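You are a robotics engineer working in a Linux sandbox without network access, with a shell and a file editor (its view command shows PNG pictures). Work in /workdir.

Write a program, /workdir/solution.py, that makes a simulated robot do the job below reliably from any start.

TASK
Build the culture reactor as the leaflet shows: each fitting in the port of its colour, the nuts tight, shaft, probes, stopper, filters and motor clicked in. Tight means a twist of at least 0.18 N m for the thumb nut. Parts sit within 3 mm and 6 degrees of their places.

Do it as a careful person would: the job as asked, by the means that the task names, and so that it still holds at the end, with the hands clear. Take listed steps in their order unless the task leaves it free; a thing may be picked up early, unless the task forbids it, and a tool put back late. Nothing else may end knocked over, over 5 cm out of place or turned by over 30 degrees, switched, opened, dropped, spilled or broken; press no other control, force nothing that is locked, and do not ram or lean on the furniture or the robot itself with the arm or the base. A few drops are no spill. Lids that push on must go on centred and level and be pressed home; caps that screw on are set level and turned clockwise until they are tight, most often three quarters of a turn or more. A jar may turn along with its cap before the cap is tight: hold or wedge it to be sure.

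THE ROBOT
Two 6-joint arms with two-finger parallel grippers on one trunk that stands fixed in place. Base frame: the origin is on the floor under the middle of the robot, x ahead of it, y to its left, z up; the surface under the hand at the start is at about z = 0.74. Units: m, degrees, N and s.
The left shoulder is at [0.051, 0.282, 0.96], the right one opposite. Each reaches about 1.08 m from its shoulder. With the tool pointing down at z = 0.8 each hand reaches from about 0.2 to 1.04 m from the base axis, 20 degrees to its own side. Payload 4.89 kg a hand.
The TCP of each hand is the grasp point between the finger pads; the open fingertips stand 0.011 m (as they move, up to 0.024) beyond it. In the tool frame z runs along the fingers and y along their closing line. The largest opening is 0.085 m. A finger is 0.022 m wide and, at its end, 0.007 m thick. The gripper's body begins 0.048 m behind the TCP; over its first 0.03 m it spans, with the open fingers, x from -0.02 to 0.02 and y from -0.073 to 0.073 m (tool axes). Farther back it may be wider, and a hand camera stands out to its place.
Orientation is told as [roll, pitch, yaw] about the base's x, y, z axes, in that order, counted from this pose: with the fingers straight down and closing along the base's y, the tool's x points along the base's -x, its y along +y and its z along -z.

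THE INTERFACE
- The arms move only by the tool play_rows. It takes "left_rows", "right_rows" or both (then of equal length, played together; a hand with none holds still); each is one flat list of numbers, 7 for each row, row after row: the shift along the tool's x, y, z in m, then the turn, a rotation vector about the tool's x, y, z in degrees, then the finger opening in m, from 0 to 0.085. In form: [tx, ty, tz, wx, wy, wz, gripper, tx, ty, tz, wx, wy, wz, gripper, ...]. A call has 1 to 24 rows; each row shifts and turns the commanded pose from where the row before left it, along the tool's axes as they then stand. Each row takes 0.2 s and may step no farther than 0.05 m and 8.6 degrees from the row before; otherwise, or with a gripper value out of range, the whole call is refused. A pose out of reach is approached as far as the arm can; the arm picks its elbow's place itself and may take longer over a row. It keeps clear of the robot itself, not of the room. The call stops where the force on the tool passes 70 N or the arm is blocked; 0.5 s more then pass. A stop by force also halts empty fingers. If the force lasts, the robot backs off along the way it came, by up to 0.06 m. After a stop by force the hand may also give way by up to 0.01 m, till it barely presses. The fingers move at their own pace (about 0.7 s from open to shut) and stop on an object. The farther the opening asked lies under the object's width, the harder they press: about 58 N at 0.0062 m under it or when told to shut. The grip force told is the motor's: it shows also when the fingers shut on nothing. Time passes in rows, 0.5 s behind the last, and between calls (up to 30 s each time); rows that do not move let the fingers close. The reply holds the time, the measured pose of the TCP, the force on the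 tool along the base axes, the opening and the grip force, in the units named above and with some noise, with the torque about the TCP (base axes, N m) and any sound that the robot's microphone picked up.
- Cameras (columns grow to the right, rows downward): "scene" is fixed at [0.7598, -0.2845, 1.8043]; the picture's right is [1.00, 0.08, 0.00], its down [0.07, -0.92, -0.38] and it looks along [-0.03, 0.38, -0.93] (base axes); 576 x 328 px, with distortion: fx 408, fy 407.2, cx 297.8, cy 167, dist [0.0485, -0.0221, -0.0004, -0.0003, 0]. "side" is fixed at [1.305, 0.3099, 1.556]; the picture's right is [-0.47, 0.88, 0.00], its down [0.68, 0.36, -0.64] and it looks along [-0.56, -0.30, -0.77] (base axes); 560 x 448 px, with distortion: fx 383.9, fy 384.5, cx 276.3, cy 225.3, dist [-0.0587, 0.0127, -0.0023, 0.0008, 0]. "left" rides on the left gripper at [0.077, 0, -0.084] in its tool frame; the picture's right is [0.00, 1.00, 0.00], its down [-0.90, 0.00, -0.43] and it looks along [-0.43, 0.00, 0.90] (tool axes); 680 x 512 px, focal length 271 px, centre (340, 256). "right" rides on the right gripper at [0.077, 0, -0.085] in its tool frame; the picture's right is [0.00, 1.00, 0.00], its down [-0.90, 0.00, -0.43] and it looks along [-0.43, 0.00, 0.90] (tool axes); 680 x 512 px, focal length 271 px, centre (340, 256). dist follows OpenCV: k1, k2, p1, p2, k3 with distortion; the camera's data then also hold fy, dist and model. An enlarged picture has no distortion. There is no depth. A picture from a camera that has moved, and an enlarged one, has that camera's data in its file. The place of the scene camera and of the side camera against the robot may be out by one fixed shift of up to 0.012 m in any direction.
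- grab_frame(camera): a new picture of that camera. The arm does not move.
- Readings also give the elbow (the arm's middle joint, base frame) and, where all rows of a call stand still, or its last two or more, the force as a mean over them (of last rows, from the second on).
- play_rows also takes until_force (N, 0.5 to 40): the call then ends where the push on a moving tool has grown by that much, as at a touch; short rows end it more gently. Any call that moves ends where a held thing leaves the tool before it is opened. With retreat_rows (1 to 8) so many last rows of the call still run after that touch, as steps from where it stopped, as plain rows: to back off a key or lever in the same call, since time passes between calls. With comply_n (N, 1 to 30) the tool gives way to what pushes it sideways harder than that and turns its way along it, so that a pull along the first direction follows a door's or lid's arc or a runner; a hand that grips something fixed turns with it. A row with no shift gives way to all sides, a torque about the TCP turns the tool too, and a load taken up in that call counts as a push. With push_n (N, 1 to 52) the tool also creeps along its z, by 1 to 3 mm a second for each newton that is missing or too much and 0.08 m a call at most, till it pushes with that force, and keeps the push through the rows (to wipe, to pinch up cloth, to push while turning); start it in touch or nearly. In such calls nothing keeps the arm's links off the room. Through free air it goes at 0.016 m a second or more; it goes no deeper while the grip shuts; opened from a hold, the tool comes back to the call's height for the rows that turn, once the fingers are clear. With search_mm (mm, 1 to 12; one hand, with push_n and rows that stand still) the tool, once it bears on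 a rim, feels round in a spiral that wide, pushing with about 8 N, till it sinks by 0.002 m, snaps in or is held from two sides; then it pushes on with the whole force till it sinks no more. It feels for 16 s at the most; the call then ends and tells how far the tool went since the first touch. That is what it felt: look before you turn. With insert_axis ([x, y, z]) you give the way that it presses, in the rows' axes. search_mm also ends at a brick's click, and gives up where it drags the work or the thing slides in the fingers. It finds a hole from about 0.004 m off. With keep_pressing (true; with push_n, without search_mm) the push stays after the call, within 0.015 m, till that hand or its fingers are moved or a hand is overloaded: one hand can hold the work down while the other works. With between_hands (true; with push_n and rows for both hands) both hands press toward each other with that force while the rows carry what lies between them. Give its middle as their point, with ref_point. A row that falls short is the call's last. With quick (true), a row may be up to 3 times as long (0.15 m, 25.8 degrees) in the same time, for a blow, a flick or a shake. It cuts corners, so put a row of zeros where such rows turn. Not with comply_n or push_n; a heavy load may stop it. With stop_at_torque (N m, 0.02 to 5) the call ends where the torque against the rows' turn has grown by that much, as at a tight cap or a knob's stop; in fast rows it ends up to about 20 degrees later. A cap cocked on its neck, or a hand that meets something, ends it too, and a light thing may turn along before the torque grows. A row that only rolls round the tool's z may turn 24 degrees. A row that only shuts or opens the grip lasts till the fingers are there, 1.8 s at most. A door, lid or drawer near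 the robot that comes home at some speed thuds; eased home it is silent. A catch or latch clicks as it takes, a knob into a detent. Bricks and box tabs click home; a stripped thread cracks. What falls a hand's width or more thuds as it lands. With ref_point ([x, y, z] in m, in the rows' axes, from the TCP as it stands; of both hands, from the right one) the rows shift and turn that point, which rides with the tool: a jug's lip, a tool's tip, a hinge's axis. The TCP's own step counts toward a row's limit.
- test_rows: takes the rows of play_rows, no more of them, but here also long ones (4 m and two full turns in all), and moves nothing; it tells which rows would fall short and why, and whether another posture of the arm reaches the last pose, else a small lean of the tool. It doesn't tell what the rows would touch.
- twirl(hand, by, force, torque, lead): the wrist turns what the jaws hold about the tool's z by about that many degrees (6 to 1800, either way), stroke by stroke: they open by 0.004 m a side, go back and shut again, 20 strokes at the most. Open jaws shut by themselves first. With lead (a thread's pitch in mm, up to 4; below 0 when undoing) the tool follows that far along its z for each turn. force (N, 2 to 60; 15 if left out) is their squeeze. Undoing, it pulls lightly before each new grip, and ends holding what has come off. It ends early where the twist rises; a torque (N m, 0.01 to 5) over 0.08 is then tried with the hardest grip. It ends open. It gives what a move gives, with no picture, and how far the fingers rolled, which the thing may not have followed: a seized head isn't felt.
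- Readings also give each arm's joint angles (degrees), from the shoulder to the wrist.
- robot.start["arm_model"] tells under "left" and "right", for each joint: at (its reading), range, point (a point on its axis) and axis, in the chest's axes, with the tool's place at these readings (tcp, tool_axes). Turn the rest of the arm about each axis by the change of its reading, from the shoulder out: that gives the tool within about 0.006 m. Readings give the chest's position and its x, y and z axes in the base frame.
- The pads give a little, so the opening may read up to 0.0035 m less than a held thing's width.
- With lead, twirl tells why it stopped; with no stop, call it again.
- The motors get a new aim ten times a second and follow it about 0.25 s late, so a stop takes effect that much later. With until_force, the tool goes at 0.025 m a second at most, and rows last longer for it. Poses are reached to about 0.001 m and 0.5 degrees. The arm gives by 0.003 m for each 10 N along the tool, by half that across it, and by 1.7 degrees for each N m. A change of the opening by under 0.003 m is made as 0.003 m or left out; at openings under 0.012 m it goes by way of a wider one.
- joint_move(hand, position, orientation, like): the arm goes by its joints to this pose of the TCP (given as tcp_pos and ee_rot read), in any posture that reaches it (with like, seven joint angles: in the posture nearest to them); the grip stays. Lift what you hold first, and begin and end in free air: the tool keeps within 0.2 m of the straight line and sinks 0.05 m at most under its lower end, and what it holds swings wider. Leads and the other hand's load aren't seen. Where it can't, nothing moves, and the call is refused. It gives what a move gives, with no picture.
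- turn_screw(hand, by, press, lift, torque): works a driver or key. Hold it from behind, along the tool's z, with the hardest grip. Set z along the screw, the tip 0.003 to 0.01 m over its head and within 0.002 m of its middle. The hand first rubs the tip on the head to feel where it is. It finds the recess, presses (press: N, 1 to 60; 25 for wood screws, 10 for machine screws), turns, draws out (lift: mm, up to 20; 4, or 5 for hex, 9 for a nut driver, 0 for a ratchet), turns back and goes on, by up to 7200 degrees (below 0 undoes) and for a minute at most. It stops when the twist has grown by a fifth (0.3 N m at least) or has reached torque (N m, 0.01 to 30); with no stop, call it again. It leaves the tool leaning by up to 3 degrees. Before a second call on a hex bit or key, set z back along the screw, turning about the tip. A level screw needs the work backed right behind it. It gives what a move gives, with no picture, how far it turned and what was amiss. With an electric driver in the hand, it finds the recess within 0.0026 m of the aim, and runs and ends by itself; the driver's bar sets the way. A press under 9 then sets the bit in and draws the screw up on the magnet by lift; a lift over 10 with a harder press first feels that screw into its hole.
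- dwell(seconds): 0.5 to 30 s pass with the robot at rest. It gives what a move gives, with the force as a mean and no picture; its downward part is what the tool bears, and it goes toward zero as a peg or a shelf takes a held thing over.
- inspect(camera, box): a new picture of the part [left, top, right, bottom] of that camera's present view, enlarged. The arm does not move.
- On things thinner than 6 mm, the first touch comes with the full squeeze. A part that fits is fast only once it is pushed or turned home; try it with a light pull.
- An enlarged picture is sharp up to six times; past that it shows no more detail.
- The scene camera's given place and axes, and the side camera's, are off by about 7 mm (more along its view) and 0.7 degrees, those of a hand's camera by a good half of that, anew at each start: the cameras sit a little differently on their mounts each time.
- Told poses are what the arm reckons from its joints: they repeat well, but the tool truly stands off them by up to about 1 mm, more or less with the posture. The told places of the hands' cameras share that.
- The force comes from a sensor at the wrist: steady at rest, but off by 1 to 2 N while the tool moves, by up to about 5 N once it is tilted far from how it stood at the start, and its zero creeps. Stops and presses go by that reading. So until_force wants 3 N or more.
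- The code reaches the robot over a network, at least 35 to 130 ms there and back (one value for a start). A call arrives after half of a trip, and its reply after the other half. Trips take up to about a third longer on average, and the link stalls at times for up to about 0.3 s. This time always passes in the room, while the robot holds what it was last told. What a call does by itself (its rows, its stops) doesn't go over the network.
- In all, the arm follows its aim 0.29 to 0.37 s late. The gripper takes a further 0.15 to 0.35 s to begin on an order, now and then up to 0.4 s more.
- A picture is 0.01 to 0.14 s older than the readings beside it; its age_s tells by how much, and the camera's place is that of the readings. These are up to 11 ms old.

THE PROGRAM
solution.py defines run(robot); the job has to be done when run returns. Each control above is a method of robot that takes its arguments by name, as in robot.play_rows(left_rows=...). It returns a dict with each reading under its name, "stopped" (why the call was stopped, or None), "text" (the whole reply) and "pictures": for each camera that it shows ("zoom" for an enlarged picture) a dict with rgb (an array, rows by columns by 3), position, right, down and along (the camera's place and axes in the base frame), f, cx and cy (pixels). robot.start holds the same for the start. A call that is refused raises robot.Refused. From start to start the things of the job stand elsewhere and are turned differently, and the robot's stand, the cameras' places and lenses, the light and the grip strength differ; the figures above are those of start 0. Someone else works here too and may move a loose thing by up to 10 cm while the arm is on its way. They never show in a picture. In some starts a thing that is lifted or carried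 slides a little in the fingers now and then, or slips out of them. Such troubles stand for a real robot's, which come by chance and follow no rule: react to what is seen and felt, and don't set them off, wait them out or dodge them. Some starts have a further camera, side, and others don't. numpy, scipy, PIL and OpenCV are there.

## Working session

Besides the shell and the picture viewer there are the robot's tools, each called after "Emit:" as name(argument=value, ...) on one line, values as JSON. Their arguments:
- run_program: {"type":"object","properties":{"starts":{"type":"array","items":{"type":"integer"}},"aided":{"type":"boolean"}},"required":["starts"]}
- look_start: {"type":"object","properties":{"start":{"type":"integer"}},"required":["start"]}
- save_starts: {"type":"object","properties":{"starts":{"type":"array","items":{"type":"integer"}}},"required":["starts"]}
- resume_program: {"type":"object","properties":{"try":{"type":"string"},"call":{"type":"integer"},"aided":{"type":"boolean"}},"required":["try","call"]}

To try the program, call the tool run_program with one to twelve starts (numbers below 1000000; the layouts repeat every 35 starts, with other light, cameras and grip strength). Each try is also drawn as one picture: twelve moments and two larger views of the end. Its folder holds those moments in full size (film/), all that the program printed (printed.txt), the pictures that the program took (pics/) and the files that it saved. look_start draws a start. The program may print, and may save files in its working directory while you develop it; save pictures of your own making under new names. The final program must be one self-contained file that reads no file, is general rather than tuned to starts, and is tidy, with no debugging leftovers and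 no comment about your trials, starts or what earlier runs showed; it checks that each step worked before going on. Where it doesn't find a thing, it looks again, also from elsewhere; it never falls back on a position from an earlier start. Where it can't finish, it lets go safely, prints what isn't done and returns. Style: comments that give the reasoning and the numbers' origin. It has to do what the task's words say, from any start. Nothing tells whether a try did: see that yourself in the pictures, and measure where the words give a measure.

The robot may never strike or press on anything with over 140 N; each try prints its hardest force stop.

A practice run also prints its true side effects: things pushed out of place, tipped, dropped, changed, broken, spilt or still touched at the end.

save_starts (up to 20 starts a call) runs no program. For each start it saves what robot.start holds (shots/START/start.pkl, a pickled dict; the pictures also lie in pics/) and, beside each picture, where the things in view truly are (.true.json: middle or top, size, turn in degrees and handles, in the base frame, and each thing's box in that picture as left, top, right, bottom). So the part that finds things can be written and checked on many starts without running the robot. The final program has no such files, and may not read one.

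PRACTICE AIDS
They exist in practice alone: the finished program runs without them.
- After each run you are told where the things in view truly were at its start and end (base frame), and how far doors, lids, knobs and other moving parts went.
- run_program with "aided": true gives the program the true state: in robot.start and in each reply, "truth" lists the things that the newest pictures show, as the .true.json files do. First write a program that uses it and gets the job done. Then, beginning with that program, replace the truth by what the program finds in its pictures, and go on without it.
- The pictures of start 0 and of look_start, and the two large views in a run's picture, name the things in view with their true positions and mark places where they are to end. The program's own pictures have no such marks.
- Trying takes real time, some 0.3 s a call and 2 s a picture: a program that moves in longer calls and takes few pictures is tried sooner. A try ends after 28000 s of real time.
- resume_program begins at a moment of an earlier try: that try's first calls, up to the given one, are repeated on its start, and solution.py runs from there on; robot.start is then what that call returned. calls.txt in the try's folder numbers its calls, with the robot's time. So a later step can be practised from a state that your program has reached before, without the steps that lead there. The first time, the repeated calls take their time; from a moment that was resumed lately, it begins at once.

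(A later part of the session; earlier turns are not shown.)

View /workdir/tmp/sc0.png

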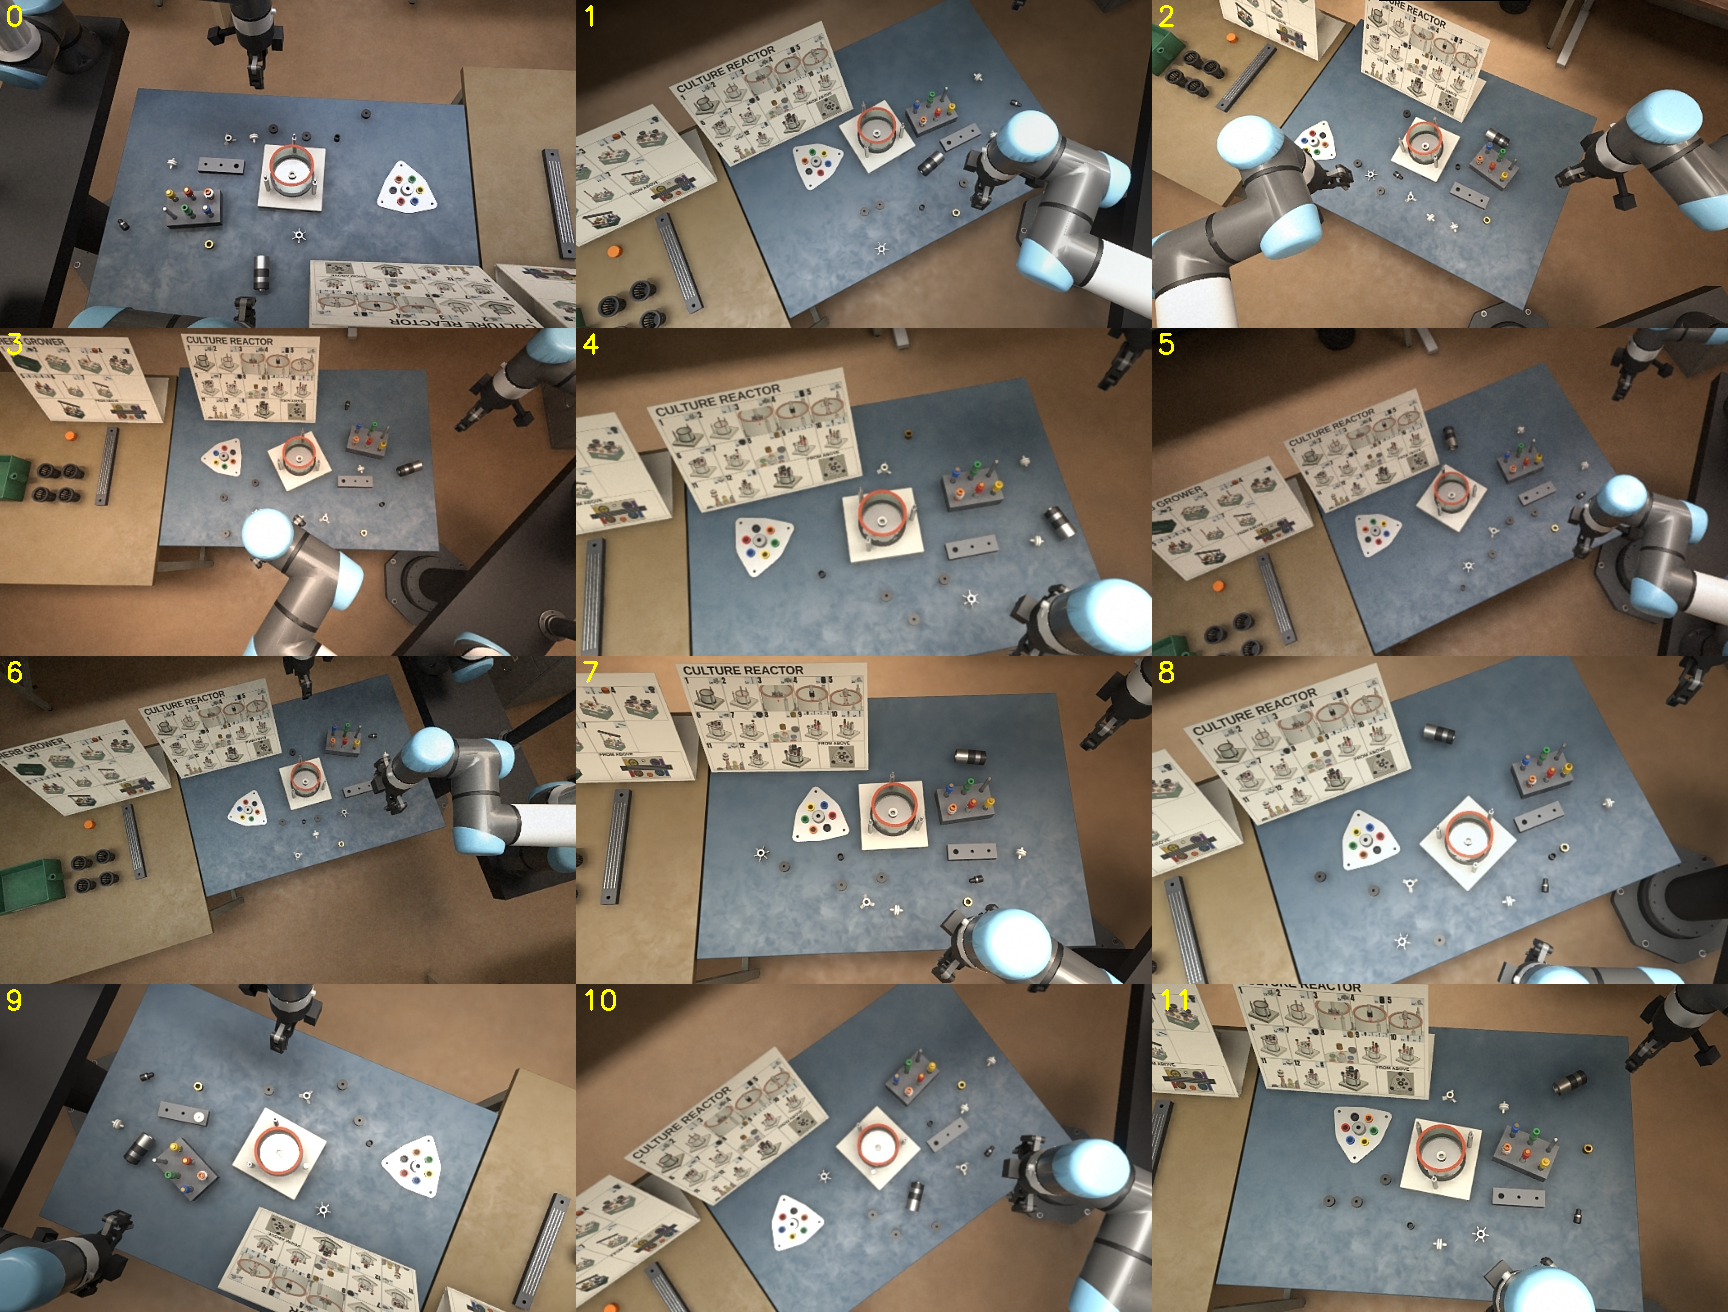

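View /workdir/tmp/sc1.png

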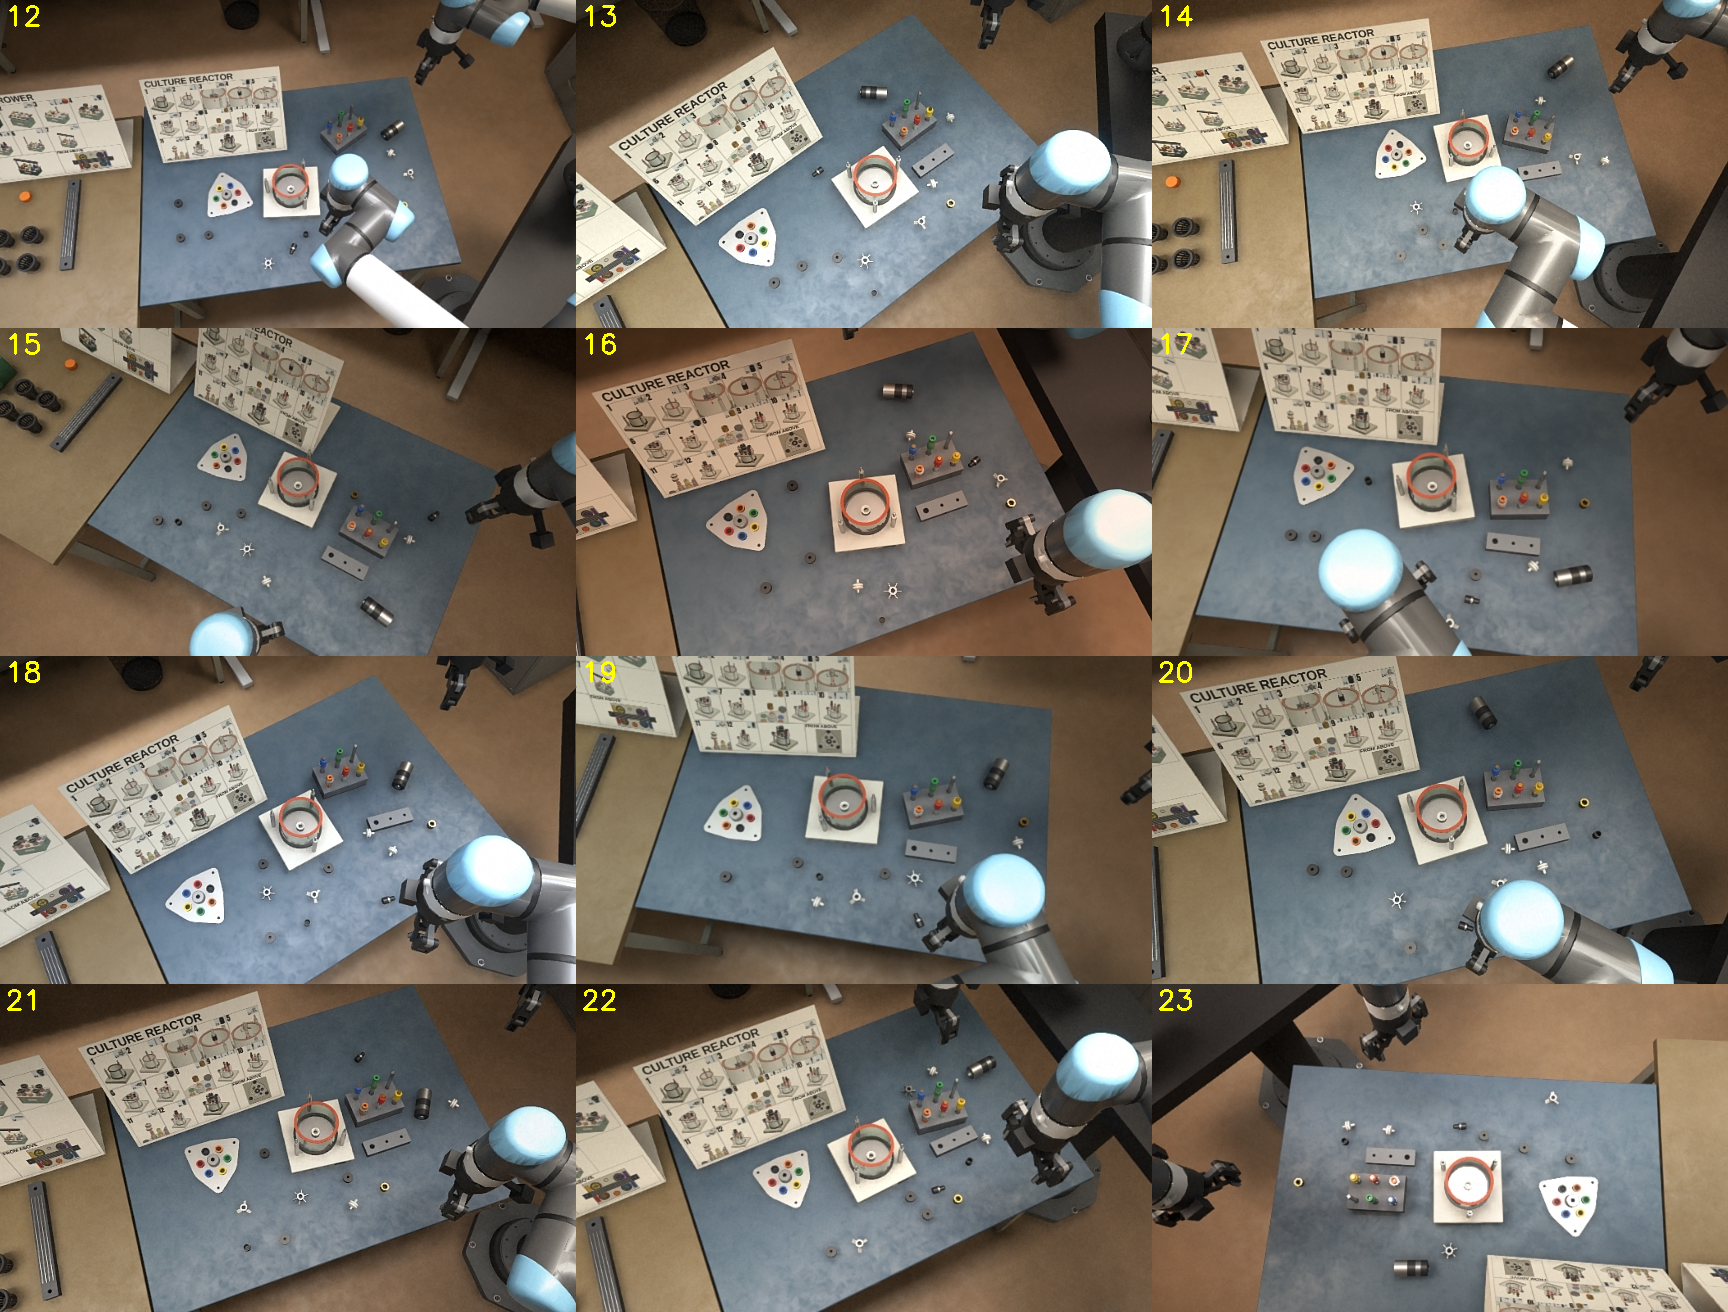

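```bash
cd /workdir; python3 -c "
import json,collections,glob
allp=collections.defaultdict(list)
for i in range(36):
    th={}
    for f in glob.glob(f'shots/{i}/pics/*.true.json'):
        for t in json.load(open(f))['things']:
            th[(t['name'],tuple(t['centre']))]=t
    for k,t in th.items(): allp[k[0]].append((i,t))
import numpy as np
for n,l in allp.items():
    c=np.array([t['centre'] for i,t in l])
    print(n,len(l),'min',c.min(0),'max',c.max(0),'tilts',collections.Counter(t['tilt'] for i,t in l),'size',collections.Counter(tuple(t['size']) for i,t in l).most_common(3), set(k for i,t in l for k in t))
for n in ['reactor base','head plate','stirrer shaft']:
    print(n,[(i,t['centre'][:2],t['yaw']) for i,t in allp[n]])
"
```

```text
reactor base 36 min [ 0.698 -0.085  0.806] max [0.926 0.258 0.806] tilts Counter({0: 36}) size [((0.17, 0.18, 0.132), 36)] {'box', 'foot_top_z', 'name', 'tilt', 'size', 'yaw', 'centre'}
steel impeller 36 min [ 0.601 -0.231  0.75 ] max [1.011 0.542 0.75 ] tilts Counter({0: 36}) size [((0.04, 0.035, 0.019), 36)] {'box', 'foot_top_z', 'name', 'tilt', 'size', 'yaw', 'centre'}
spacer sleeve 36 min [ 0.451 -0.044  0.75 ] max [1.018 0.498 0.75 ] tilts Counter({0: 36}) size [((0.017, 0.017, 0.02), 36)] {'box', 'foot_top_z', 'name', 'tilt', 'size', 'yaw', 'centre'}
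plastic impeller 36 min [ 0.345 -0.13   0.75 ] max [0.984 0.436 0.75 ] tilts Counter({0: 36}) size [((0.033, 0.038, 0.019), 36)] {'box', 'foot_top_z', 'name', 'tilt', 'size', 'yaw', 'centre'}
drive coupling 36 min [ 0.351 -0.221  0.749] max [0.972 0.229 0.749] tilts Counter({0: 36}) size [((0.02, 0.019, 0.018), 36)] {'box', 'foot_top_z', 'name', 'tilt', 'size', 'yaw', 'centre'}
head plate 36 min [ 0.954 -0.124  0.752] max [1.113 0.518 0.752] tilts Counter({0: 36}) size [((0.149, 0.15, 0.024), 36)] {'box', 'foot_top_z', 'name', 'tilt', 'size', 'yaw', 'centre'}
air pipe 36 min [ 0.455 -0.212  0.804] max [0.823 0.026 0.804] tilts Counter({0: 36}) size [((0.018, 0.018, 0.121), 36)] {'box', 'foot_top_z', 'name', 'tilt', 'size', 'yaw', 'centre'}
vent condenser 36 min [ 0.501 -0.187  0.787] max [0.818 0.092 0.787] tilts Counter({0: 36}) size [((0.021, 0.021, 0.086), 36)] {'box', 'foot_top_z', 'name', 'tilt', 'size', 'yaw', 'centre'}
stirrer shaft 36 min [ 0.409 -0.194  0.804] max [ 0.803 -0.01   0.804] tilts Counter({0: 36}) size [((0.01, 0.01, 0.121), 36)] {'box', 'foot_top_z', 'name', 'tilt', 'size', 'yaw', 'centre'}
thumb nut 108 min [ 0.569 -0.215  0.749] max [1.119 0.57  0.749] tilts Counter({0: 108}) size [((0.026, 0.026, 0.018), 108)] {'box', 'foot_top_z', 'name', 'tilt', 'size', 'yaw', 'centre'}
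acidity probe 36 min [ 0.455 -0.168  0.799] max [0.787 0.056 0.799] tilts Counter({0: 36}) size [((0.018, 0.018, 0.11), 36)] {'box', 'foot_top_z', 'name', 'tilt', 'size', 'yaw', 'centre'}
oxygen probe 36 min [ 0.501 -0.231  0.799] max [0.853 0.062 0.799] tilts Counter({0: 36}) size [((0.018, 0.018, 0.11), 36)] {'box', 'foot_top_z', 'name', 'tilt', 'size', 'yaw', 'centre'}
temperature probe 36 min [ 0.409 -0.16   0.794] max [0.759 0.02  0.794] tilts Counter({0: 36}) size [((0.018, 0.018, 0.1), 36)] {'box', 'foot_top_z', 'name', 'tilt', 'size', 'yaw', 'centre'}
blanking stopper 36 min [ 0.272 -0.301  0.749] max [0.96  0.324 0.749] tilts Counter({90: 36}) size [((0.018, 0.018, 0.034), 36)] {'box', 'foot_top_z', 'name', 'tilt', 'size', 'yaw', 'centre'}
reactor base [(0, [0.712, 0.087], -1.0), (1, [0.922, 0.058], -131.0), (2, [0.838, 0.103], -135.0), (3, [0.834, 0.179], -18.0), (4, [0.888, 0.058], 133.0), (5, [0.904, 0.2], -13.0), (6, [0.715, -0.07], 180.0), (7, [0.818, 0.192], -133.0), (8, [0.817, 0.258], 159.0), (9, [0.723, 0.031], -96.0), (10, [0.833, 0.088], -126.0), (11, [0.869, 0.128], 38.0), (12, [0.784, 0.159], -50.0), (13, [0.792, 0.122], 134.0), (14, [0.818, 0.116], -132.0), (15, [0.915, 0.043], -131.0), (16, [0.698, -0.035], 168.0), (17, [0.897, 0.049], -29.0), (18, [0.863, 0.089], 44.0), (19, [0.926, 0.126], 138.0), (20, [0.829, 0.14], 49.0), (21, [0.89, 0.155], -141.0), (22, [0.787, -0.085], -178.0), (23, [0.826, 0.112], -131.0), (24, [0.719, -0.004], -178.0), (25, [0.715, -0.011], -80.0), (26, [0.876, 0.104], -38.0), (27, [0.834, 0.155], -130.0), (28, [0.851, 0.085], -113.0), (29, [0.784, 0.177], -128.0), (30, [0.804, 0.11], -138.0), (31, [0.89, 0.051], -154.0), (32, [0.803, 0.209], -135.0), (33, [0.911, 0.208], -116.0), (34, [0.816, 0.159], 53.0), (35, [0.712,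 0.087], -1.0)]
head plate [(0, [1.033, 0.065], -116.0), (1, [1.063, 0.184], 130.0), (2, [0.982, 0.464], 0.0), (3, [1.046, 0.376], -41.0), (4, [1.107, 0.273], 28.0), (5, [1.09, 0.386], 128.0), (6, [0.975, -0.029], -86.0), (7, [0.966, 0.319], -128.0), (8, [1.064, 0.344], -137.0), (9, [1.065, 0.13], -128.0), (10, [1.044, 0.353], -23.0), (11, [1.057, 0.241], 42.0), (12, [0.954, 0.286], -126.0), (13, [1.081, 0.325], 50.0), (14, [0.98, 0.267], -7.0), (15, [1.082, 0.212], -124.0), (16, [0.99, -0.105], 20.0), (17, [1.105, 0.253], 29.0), (18, [1.084, 0.343], -64.0), (19, [1.087, 0.347], -138.0), (20, [0.995, 0.246], -135.0), (21, [1.094, 0.346], 38.0), (22, [1.006, -0.124], -1.0), (23, [1.034, 0.273], -127.0), (24, [0.978, -0.014], 72.0), (25, [1.005, -0.032], -129.0), (26, [1.017, 0.301], -179.0), (27, [1.021, 0.293], 122.0), (28, [1.013, 0.223], -137.0), (29, [0.986, 0.26], -131.0), (30, [1.0, 0.278], 130.0), (31, [1.113, 0.234], -139.0), (32, [0.971, 0.342], -134.0), (33, [1.059, 0.518], 21.0), (34, [0.977, 0.35], -177.0), (35, [1.033, 0.065], -116.0)]
stirrer shaft [(0, [0.422, -0.048], -173.0), (1, [0.763, -0.106], -138.0), (2, [0.676, -0.134], -147.0), (3, [0.686, -0.09], -148.0), (4, [0.735, -0.194], -136.0), (5, [0.707, -0.04], -137.0), (6, [0.468, -0.194], 157.0), (7, [0.693, -0.01], -128.0), (8, [0.69, -0.032], -140.0), (9, [0.475, -0.101], 156.0), (10, [0.761, -0.179], -124.0), (11, [0.711, -0.074], -156.0), (12, [0.784, -0.171], -105.0), (13, [0.708, -0.129], -133.0), (14, [0.659, -0.063], -159.0), (15, [0.72, -0.154], -137.0), (16, [0.454, -0.124], 179.0), (17, [0.741, -0.15], -127.0), (18, [0.77, -0.145], -144.0), (19, [0.803, -0.109], -115.0), (20, [0.698, -0.061], -144.0), (21, [0.77, -0.049], -134.0), (22, [0.517, -0.149], 171.0), (23, [0.675, -0.115], -135.0),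 (24, [0.484, -0.102], 169.0), (25, [0.409, -0.084], 180.0), (26, [0.792, -0.143], -132.0), (27, [0.721, -0.065], -140.0), (28, [0.725, -0.157], -131.0), (29, [0.661, -0.095], -136.0), (30, [0.688, -0.117], -126.0), (31, [0.775, -0.191], -132.0), (32, [0.67, -0.03], -126.0), (33, [0.793, -0.044], -120.0), (34, [0.667, -0.018], -135.0), (35, [0.422, -0.048], -173.0)]
```

```bash
cd /workdir; cat > solution.py <<'EOF'
import numpy as np
def run(robot):
    print(robot.start.get('truth'))
    for box in ([95,0,295,120],[100,15,200,70],[190,15,290,70],[105,50,205,115],[195,50,295,115],[225,110,325,200],[350,85,460,215],[170,180,430,270]):
        r=robot.inspect(camera='scene',box=box)
        print(r['text'], r['pictures']['zoom']['rgb'].shape)
EOF
```

```text
(no output)
```

Emit:
run_program(starts=[7], aided=true)

```text
start 7: the program ran to its end; ended at 1 s after 8 calls; force stops 0; side effects: none; picture: runs/003_start7/film.png
truly, at the start (base frame, m): reactor base middle [0.818, 0.192, 0.806], turned -133.0 degrees; steel impeller middle [0.993, 0.495, 0.75], turned 62.0 degrees; spacer sleeve middle [0.841, 0.363, 0.75], turned -4.0 degrees; plastic impeller middle [0.713, 0.405, 0.75], turned 87.0 degrees; drive coupling middle [0.53, 0.229, 0.749], turned 12.0 degrees; head plate middle [0.966, 0.319, 0.752], turned -128.0 degrees; air pipe middle [0.721, 0.026, 0.804], turned -128.0 degrees; vent condenser middle [0.712, 0.092, 0.787], turned -128.0 degrees; stirrer shaft middle [0.693, -0.01, 0.804], turned -128.0 degrees; thumb nut middle [0.728, 0.331, 0.749], turned -33.0 degrees; thumb nut middle [0.926, 0.479, 0.749], turned 138.0 degrees; thumb nut middle [0.787, 0.414, 0.749], turned 116.0 degrees; acidity probe middle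 [0.684, 0.056, 0.799], turned -128.0 degrees; oxygen probe middle [0.75, 0.062, 0.799], turned -128.0 degrees; temperature probe middle [0.655, 0.02, 0.794], turned -128.0 degrees; blanking stopper middle [0.551, 0.171, 0.749], turned 146.0 degrees
truly, at the end (base frame, m): reactor base middle [0.818, 0.192, 0.806], turned -133.0 degrees; steel impeller middle [0.993, 0.495, 0.75], turned 62.0 degrees; spacer sleeve middle [0.841, 0.363, 0.75], turned -4.0 degrees; plastic impeller middle [0.713, 0.405, 0.75], turned 87.0 degrees; drive coupling middle [0.53, 0.229, 0.749], turned 12.0 degrees; head plate middle [0.966, 0.319, 0.752], turned -128.0 degrees; air pipe middle [0.721, 0.026, 0.804], turned -128.0 degrees; vent condenser middle [0.712, 0.092, 0.787], turned -128.0 degrees; stirrer shaft middle [0.693, -0.01, 0.804], turned -128.0 degrees; thumb nut middle [0.728, 0.331, 0.749], turned -33.0 degrees; thumb nut middle [0.926, 0.479, 0.749], turned 138.0 degrees; thumb nut middle [0.787, 0.414, 0.749], turned 116.0 degrees; acidity probe middle [0.684, 0.056, 0.799], turned -128.0 degrees; oxygen probe middle [0.75, 0.062, 0.799], turned -128.0 degrees; temperature probe middle [0.655, 0.02, 0.794], turned -128.0 degrees; blanking stopper middle [0.551, 0.171, 0.749], turned 146.0 degrees
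}, {'name': 'spacer sleeve', 'centre': [0.841, 0.363, 0.75], 'size': [0.017, 0.017, 0.02], 'yaw': -4.0, 'tilt': 0, 'foot_top_z': [0.74, 0.76]}, {'name': 'plastic impeller', 'centre': [0.713, 0.405, 0.75], 'size': [0.033, 0.038, 0.019], 'yaw': 87.0, 'tilt': 0, 'foot_top_z': [0.74, 0.759]}, {'name': 'drive coupling', 'centre': [0.53, 0.229, 0.749], 'size': [0.02, 0.019, 0.018], 'yaw': 12.0, 'tilt': 0, 'foot_top_z': [0.74, 0.758]}, {'name': 'head plate', 'centre': [0.966, 0.319, 0.752], 'size': [0.149, 0.15, 0.024], 'yaw': -128.0, 'tilt': 0, 'foot_top_z': [0.74, 0.764]}, {'name': 'air pipe', 'centre': [0.721, 0.026, 0.804], 'size': [0.018, 0.018, 0.121], 'yaw': -128.0, 'tilt': 0, 'foot_top_z': [0.744, 0.865]}, {'name': 'vent condenser', 'centre': [0.712, 0.092, 0.787], 'size': [0.021, 0.021, 0.086], 'yaw': -128.0, 'tilt': 0, 'foot_top_z': [0.744, 0.83]}, {'name': 'stirrer shaft', 'centre': [0.693, -0.01, 0.804], 'size': [0.01, 0.01, 0.121], 'yaw': -128.0, 'tilt': 0, 'foot_top_z': [0.744, 0.865]}, {'name': 'thumb nut', 'centre': [0.728, 0.331, 0.749], 'size': [0.026, 0.026, 0.018], 'yaw': -33.0, 'tilt': 0, 'foot_top_z': [0.74, 0.758]}, {'name': 'thumb nut', 'centre': [0.926, 0.479, 0.749], 'size': [0.026, 0.026, 0.018], 'yaw': 138.0, 'tilt': 0, 'foot_top_z': [0.74, 0.758]}, {'name': 'thumb nut', 'centre': [0.787, 0.414, 0.749], 'size': [0.026, 0.026, 0.018], 'yaw': 116.0, 'tilt': 0, 'foot_top_z': [0.74, 0.758]}, {'name': 'acidity probe', 'centre': [0.684, 0.056, 0.799], 'size': [0.018, 0.018, 0.11], 'yaw': -128.0, 'tilt': 0, 'foot_top_z': [0.744, 0.854]}, {'name': 'oxygen probe', 'centre': [0.75, 0.062, 0.799], 'size': [0.018, 0.018, 0.11], 'yaw': -128.0, 'tilt': 0, 'foot_top_z': [0.744, 0.854]}, {'name': 'temperature probe', 'centre': [0.655, 0.02, 0.794], 'size': [0.018, 0.018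, 0.1], 'yaw': -128.0, 'tilt': 0, 'foot_top_z': [0.744, 0.844]}, {'name': 'blanking stopper', 'centre': [0.551, 0.171, 0.749], 'size': [0.018, 0.018, 0.034], 'yaw': 146.0, 'tilt': 90, 'foot_top_z': [0.737, 0.761]}]
2.73 times; it has an f, cx and cy of its own (326, 576, 3)
5.84 times; it has an f, cx and cy of its own (326, 576, 3)
5.79 times; it has an f, cx and cy of its own (326, 576, 3)
5.02 times; it has an f, cx and cy of its own (326, 576, 3)
5.03 times; it has an f, cx and cy of its own (326, 576, 3)
3.62 times; it has an f, cx and cy of its own (326, 576, 3)
2.51 times; it has an f, cx and cy of its own (326, 576, 3)
2.22 times; it has an f, cx and cy of its own (326, 576, 3)
```

```bash
cd /workdir; ls -R runs/003_start7; cat runs/003_start7/calls.txt; python3 -c "
import cv2,glob,numpy as np
fs=sorted(glob.glob('runs/003_start7/pics/*zoom*.png'))
ims=[cv2.imread(f) for f in fs]
cv2.imwrite('tmp/a.png',cv2.resize(np.vstack([np.hstack(ims[1:3]),np.hstack(ims[3:5])]),None,fx=1.6,fy=1.6,interpolation=cv2.INTER_CUBIC))
cv2.imwrite('tmp/b.png',cv2.resize(np.vstack([np.hstack([ims[0],ims[5]]),np.hstack(ims[6:8])]),None,fx=1.6,fy=1.6,interpolation=cv2.INTER_CUBIC))
"
```

```text
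runs/003_start7:
calls.txt
film
film.png
pics
printed.txt
solution.py

runs/003_start7/film:
00_0s.png
01_0s.png
02_0s.png
03_0s.png
04_0s.png
05_0s.png
06_1s.png
07_1s.png
08_1s.png
09_1s.png
10_1s.png
11_1s.png

runs/003_start7/pics:
000_left.json
000_left.png
000_right.json
000_right.png
000_scene.json
000_scene.png
000_side.json
000_side.png
001_zoom.json
001_zoom.png
002_zoom.json
002_zoom.png
003_zoom.json
003_zoom.png
004_zoom.json
004_zoom.png
005_zoom.json
005_zoom.png
006_zoom.json
006_zoom.png
007_zoom.json
007_zoom.png
008_zoom.json
008_zoom.png
1 0.1 s inspect
2 0.2 s inspect
3 0.2 s inspect
4 0.3 s inspect
5 0.4 s inspect
6 0.5 s inspect
7 0.5 s inspect
8 0.6 s inspect
```

View /workdir/tmp/a.png

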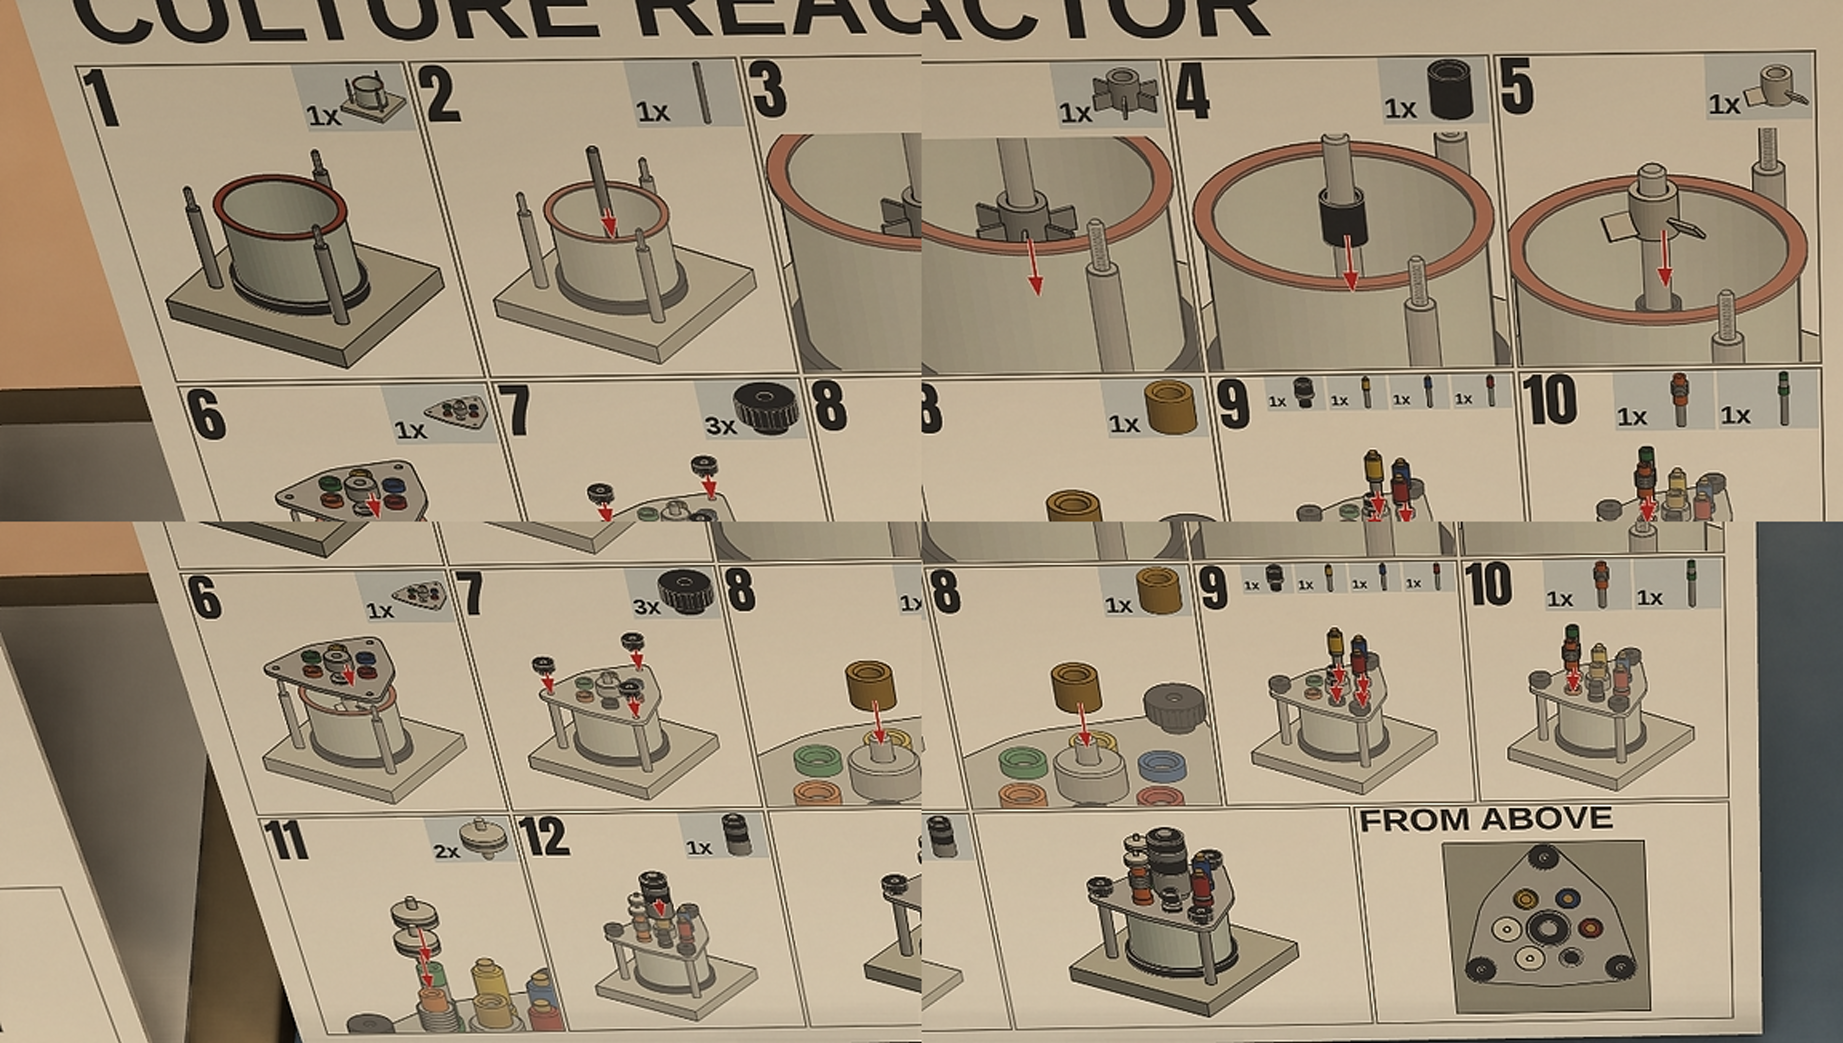

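View /workdir/tmp/b.png

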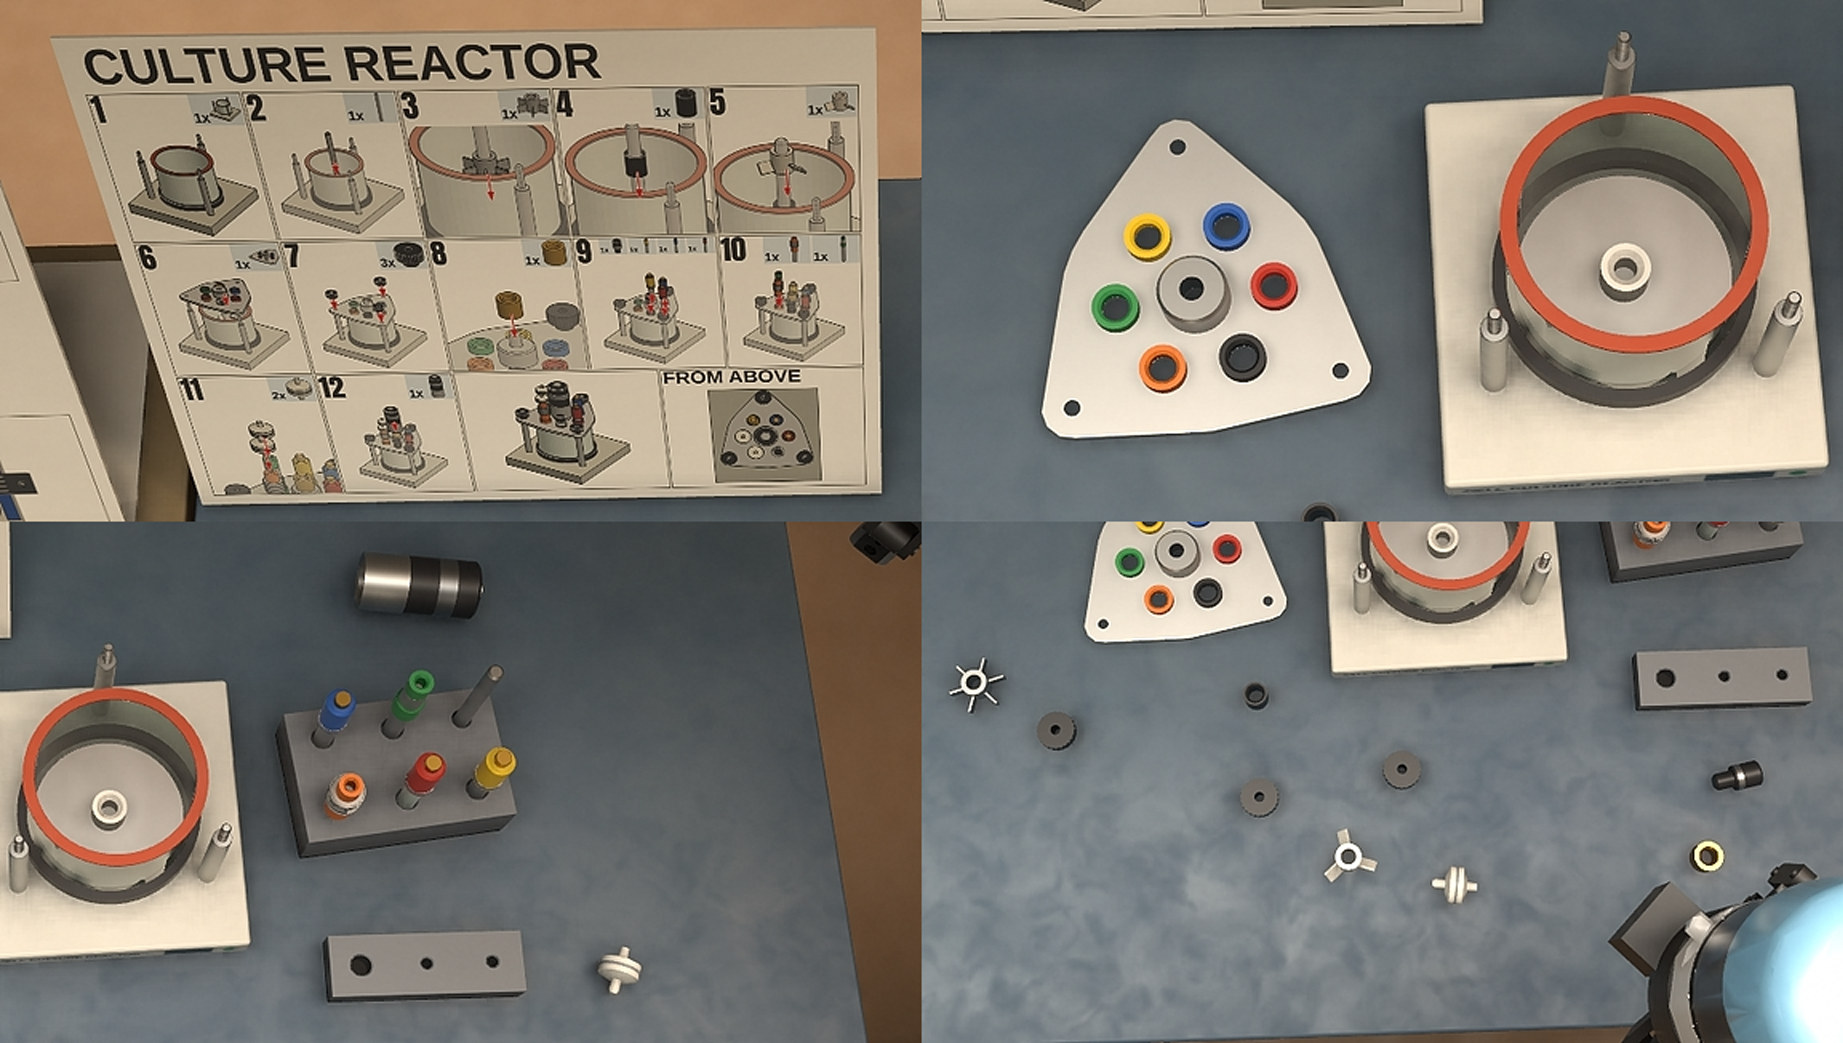

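```bash
cd /workdir; python3 -c "
import pickle, numpy as np, json, glob
for i in [1,7,9,22]:
    s=pickle.load(open(f'shots/{i}/start.pkl','rb'))
    for h in ['left','right']:
        m=s['arm_model'][h]; P=np.array(m['point'])
        print(i,h,P[0],np.round(np.linalg.norm(np.diff(np.vstack([P,m['tcp']]),axis=0),axis=1),4),m['at'])
for i in range(35):
    th={}
    for f in glob.glob(f'shots/{i}/pics/*.true.json'):
        for t in json.load(open(f))['things']:
            th[(t['name'],tuple(t['centre']))]=t
    d=lambda c:(np.hypot(c[0]-.06,c[1]-.42),np.hypot(c[0]-.06,c[1]+.42))
    o=f'{i:2d} '
    far=[]
    for (n,c),t in th.items():
        if n in('reactor base','head plate','air pipe'): o+=n[:5]+' %.2f/%.2f '%d(c)
        elif d(c)[0]>0.9: far.append(n+' %.2f/%.2f'%d(c))
    print(o,far)
"
```

```text
1 left [0.06 0.42 0.  ] [0.138  0.     0.4447 0.392  0.127  0.1414 0.142 ] [9.13, 16.72, 0.0, 82.87, 99.62, 90.02, 9.12]
1 right [ 0.06 -0.42  0.  ] [0.138  0.     0.4447 0.392  0.1271 0.1415 0.142 ] [-6.26, 15.04, 0.0, 92.04, 107.19, 89.99, -6.24]
7 left [0.06 0.42 0.  ] [0.138  0.     0.4447 0.392  0.127  0.1414 0.142 ] [-9.18, -4.81, 0.0, 104.62, 99.8, 90.0, -9.17]
7 right [ 0.06 -0.42  0.  ] [0.138  0.     0.4448 0.392  0.127  0.1415 0.142 ] [15.35, 13.26, 0.0, 84.84, 98.14, 90.0, 15.32]
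9 left [0.06 0.42 0.  ] [0.138  0.     0.4447 0.392  0.127  0.1415 0.142 ] [2.0, 17.7, 0.0, 89.82, 107.53, 89.99, 1.99]
9 right [ 0.06 -0.42  0.  ] [0.138  0.     0.4448 0.392  0.1269 0.1414 0.142 ] [2.64, 0.57, 0.0, 105.96, 106.51, 89.99, 2.65]
22 left [0.06 0.42 0.  ] [0.138  0.     0.4448 0.392  0.127  0.1414 0.142 ] [13.6, 13.09, 0.0, 82.16, 95.35, 90.05, 13.58]
22 right [ 0.06 -0.42  0.  ] [0.138  0.     0.4447 0.392  0.1271 0.1414 0.1421] [5.87, 6.32, 0.0, 104.56, 110.97, 90.01, 5.85]
 0 react 0.73/0.83 head  1.04/1.09 air p 0.62/0.56  []
 1 react 0.93/0.99 head  1.03/1.17 air p 0.89/0.81  ['oxygen probe 0.90/0.86']
 2 react 0.84/0.94 head  0.92/1.28 air p 0.84/0.73  ['thumb nut 0.97/1.08']
 3 react 0.81/0.98 head  0.99/1.27 air p 0.82/0.75  ['blanking stopper 0.96/0.87']
 4 react 0.90/0.96 head  1.06/1.26 air p 0.92/0.75  ['plastic impeller 1.03/0.97', 'drive coupling 1.10/0.94', 'stirrer shaft 0.91/0.71', 'oxygen probe 0.92/0.80']
 5 react 0.87/1.05 head  1.03/1.31 air p 0.80/0.80  []
 6 react 0.82/0.74 head  1.02/1.00 air p 0.78/0.50  ['thumb nut 0.92/0.70']
 7 react 0.79/0.97 head  0.91/1.17 air p 0.77/0.80  ['steel impeller 0.94/1.31']
 8 react 0.77/1.02 head  1.01/1.26 air p 0.79/0.78  ['thumb nut 0.92/1.28', 'thumb nut 1.06/1.39']
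 9 react 0.77/0.80 head  1.05/1.15 air p 0.71/0.55  ['steel impeller 0.95/0.90', 'spacer sleeve 0.91/1.03']
10 react 0.84/0.92 head  0.99/1.25 air p 0.92/0.78  ['steel impeller 0.94/1.10', 'stirrer shaft 0.92/0.74', 'oxygen probe 0.92/0.82']
11 react 0.86/0.98 head  1.01/1.20 air p 0.84/0.78  ['plastic impeller 1.01/1.02', 'thumb nut 0.91/1.22']
12 react 0.77/0.93 head  0.90/1.14 air p 0.92/0.79  ['stirrer shaft 0.93/0.77', 'thumb nut 0.91/1.28', 'thumb nut 0.99/1.29', 'oxygen probe 0.90/0.82']
13 react 0.79/0.91 head  1.03/1.26 air p 0.85/0.75  ['thumb nut 0.94/1.26', 'blanking stopper 0.95/1.04']
14 react 0.82/0.93 head  0.93/1.15 air p 0.79/0.74  []
15 react 0.93/0.97 head  1.04/1.20 air p 0.88/0.76  ['drive coupling 0.95/0.85', 'blanking stopper 0.98/0.68']
16 react 0.78/0.75 head  1.07/0.98 air p 0.70/0.53  ['thumb nut 0.98/0.83', 'thumb nut 0.99/1.04']
17 react 0.92/0.96 head  1.06/1.24 air p 0.89/0.77  ['spacer sleeve 0.99/1.12', 'thumb nut 0.92/1.19', 'thumb nut 0.95/1.24']
18 react 0.87/0.95 head  1.03/1.28 air p 0.92/0.81  ['stirrer shaft 0.91/0.76', 'thumb nut 0.90/1.08', 'oxygen probe 0.94/0.85']
19 react 0.91/1.02 head  1.03/1.28 air p 0.90/0.84  ['stirrer shaft 0.91/0.81']
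20 react 0.82/0.95 head  0.95/1.15 air p 0.81/0.78  ['thumb nut 0.96/1.26']
21 react 0.87/1.01 head  1.04/1.29 air p 0.86/0.84  ['plastic impeller 0.91/1.24', 'thumb nut 0.94/1.15', 'blanking stopper 0.98/0.87']
22 react 0.89/0.80 head  1.09/0.99 air p 0.76/0.57  ['plastic impeller 0.90/0.99', 'thumb nut 0.97/1.05']
23 react 0.83/0.93 head  0.99/1.20 air p 0.82/0.73  ['steel impeller 0.96/0.94']
24 react 0.78/0.78 head  1.02/1.00 air p 0.71/0.56  []
25 react 0.78/0.77 head  1.05/1.02 air p 0.64/0.52  []
26 react 0.88/0.97 head  0.96/1.20 air p 0.93/0.82  ['stirrer shaft 0.92/0.78', 'oxygen probe 0.93/0.87']
27 react 0.82/0.96 head  0.97/1.20 air p 0.83/0.80  ['steel impeller 0.95/1.31', 'drive coupling 1.03/0.98', 'blanking stopper 1.00/0.86']
28 react 0.86/0.94 head  0.97/1.15 air p 0.88/0.76  []
29 react 0.76/0.94 head  0.94/1.15 air p 0.80/0.73  ['plastic impeller 0.95/0.96']
30 react 0.81/0.91 head  0.95/1.17 air p 0.82/0.74  ['drive coupling 0.99/0.78', 'blanking stopper 0.92/0.88']
31 react 0.91/0.95 head  1.07/1.24 air p 0.94/0.79  ['vent condenser 0.90/0.81', 'stirrer shaft 0.94/0.75', 'thumb nut 0.90/1.19', 'thumb nut 1.06/1.13', 'oxygen probe 0.95/0.83']
32 react 0.77/0.97 head  0.91/1.19 air p 0.76/0.77  []
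33 react 0.88/1.06 head  1.00/1.37 air p 0.87/0.86  ['drive coupling 0.94/0.81', 'thumb nut 1.01/1.24']
34 react 0.80/0.95 head  0.92/1.20 air p 0.76/0.77  ['thumb nut 0.93/1.35']
```

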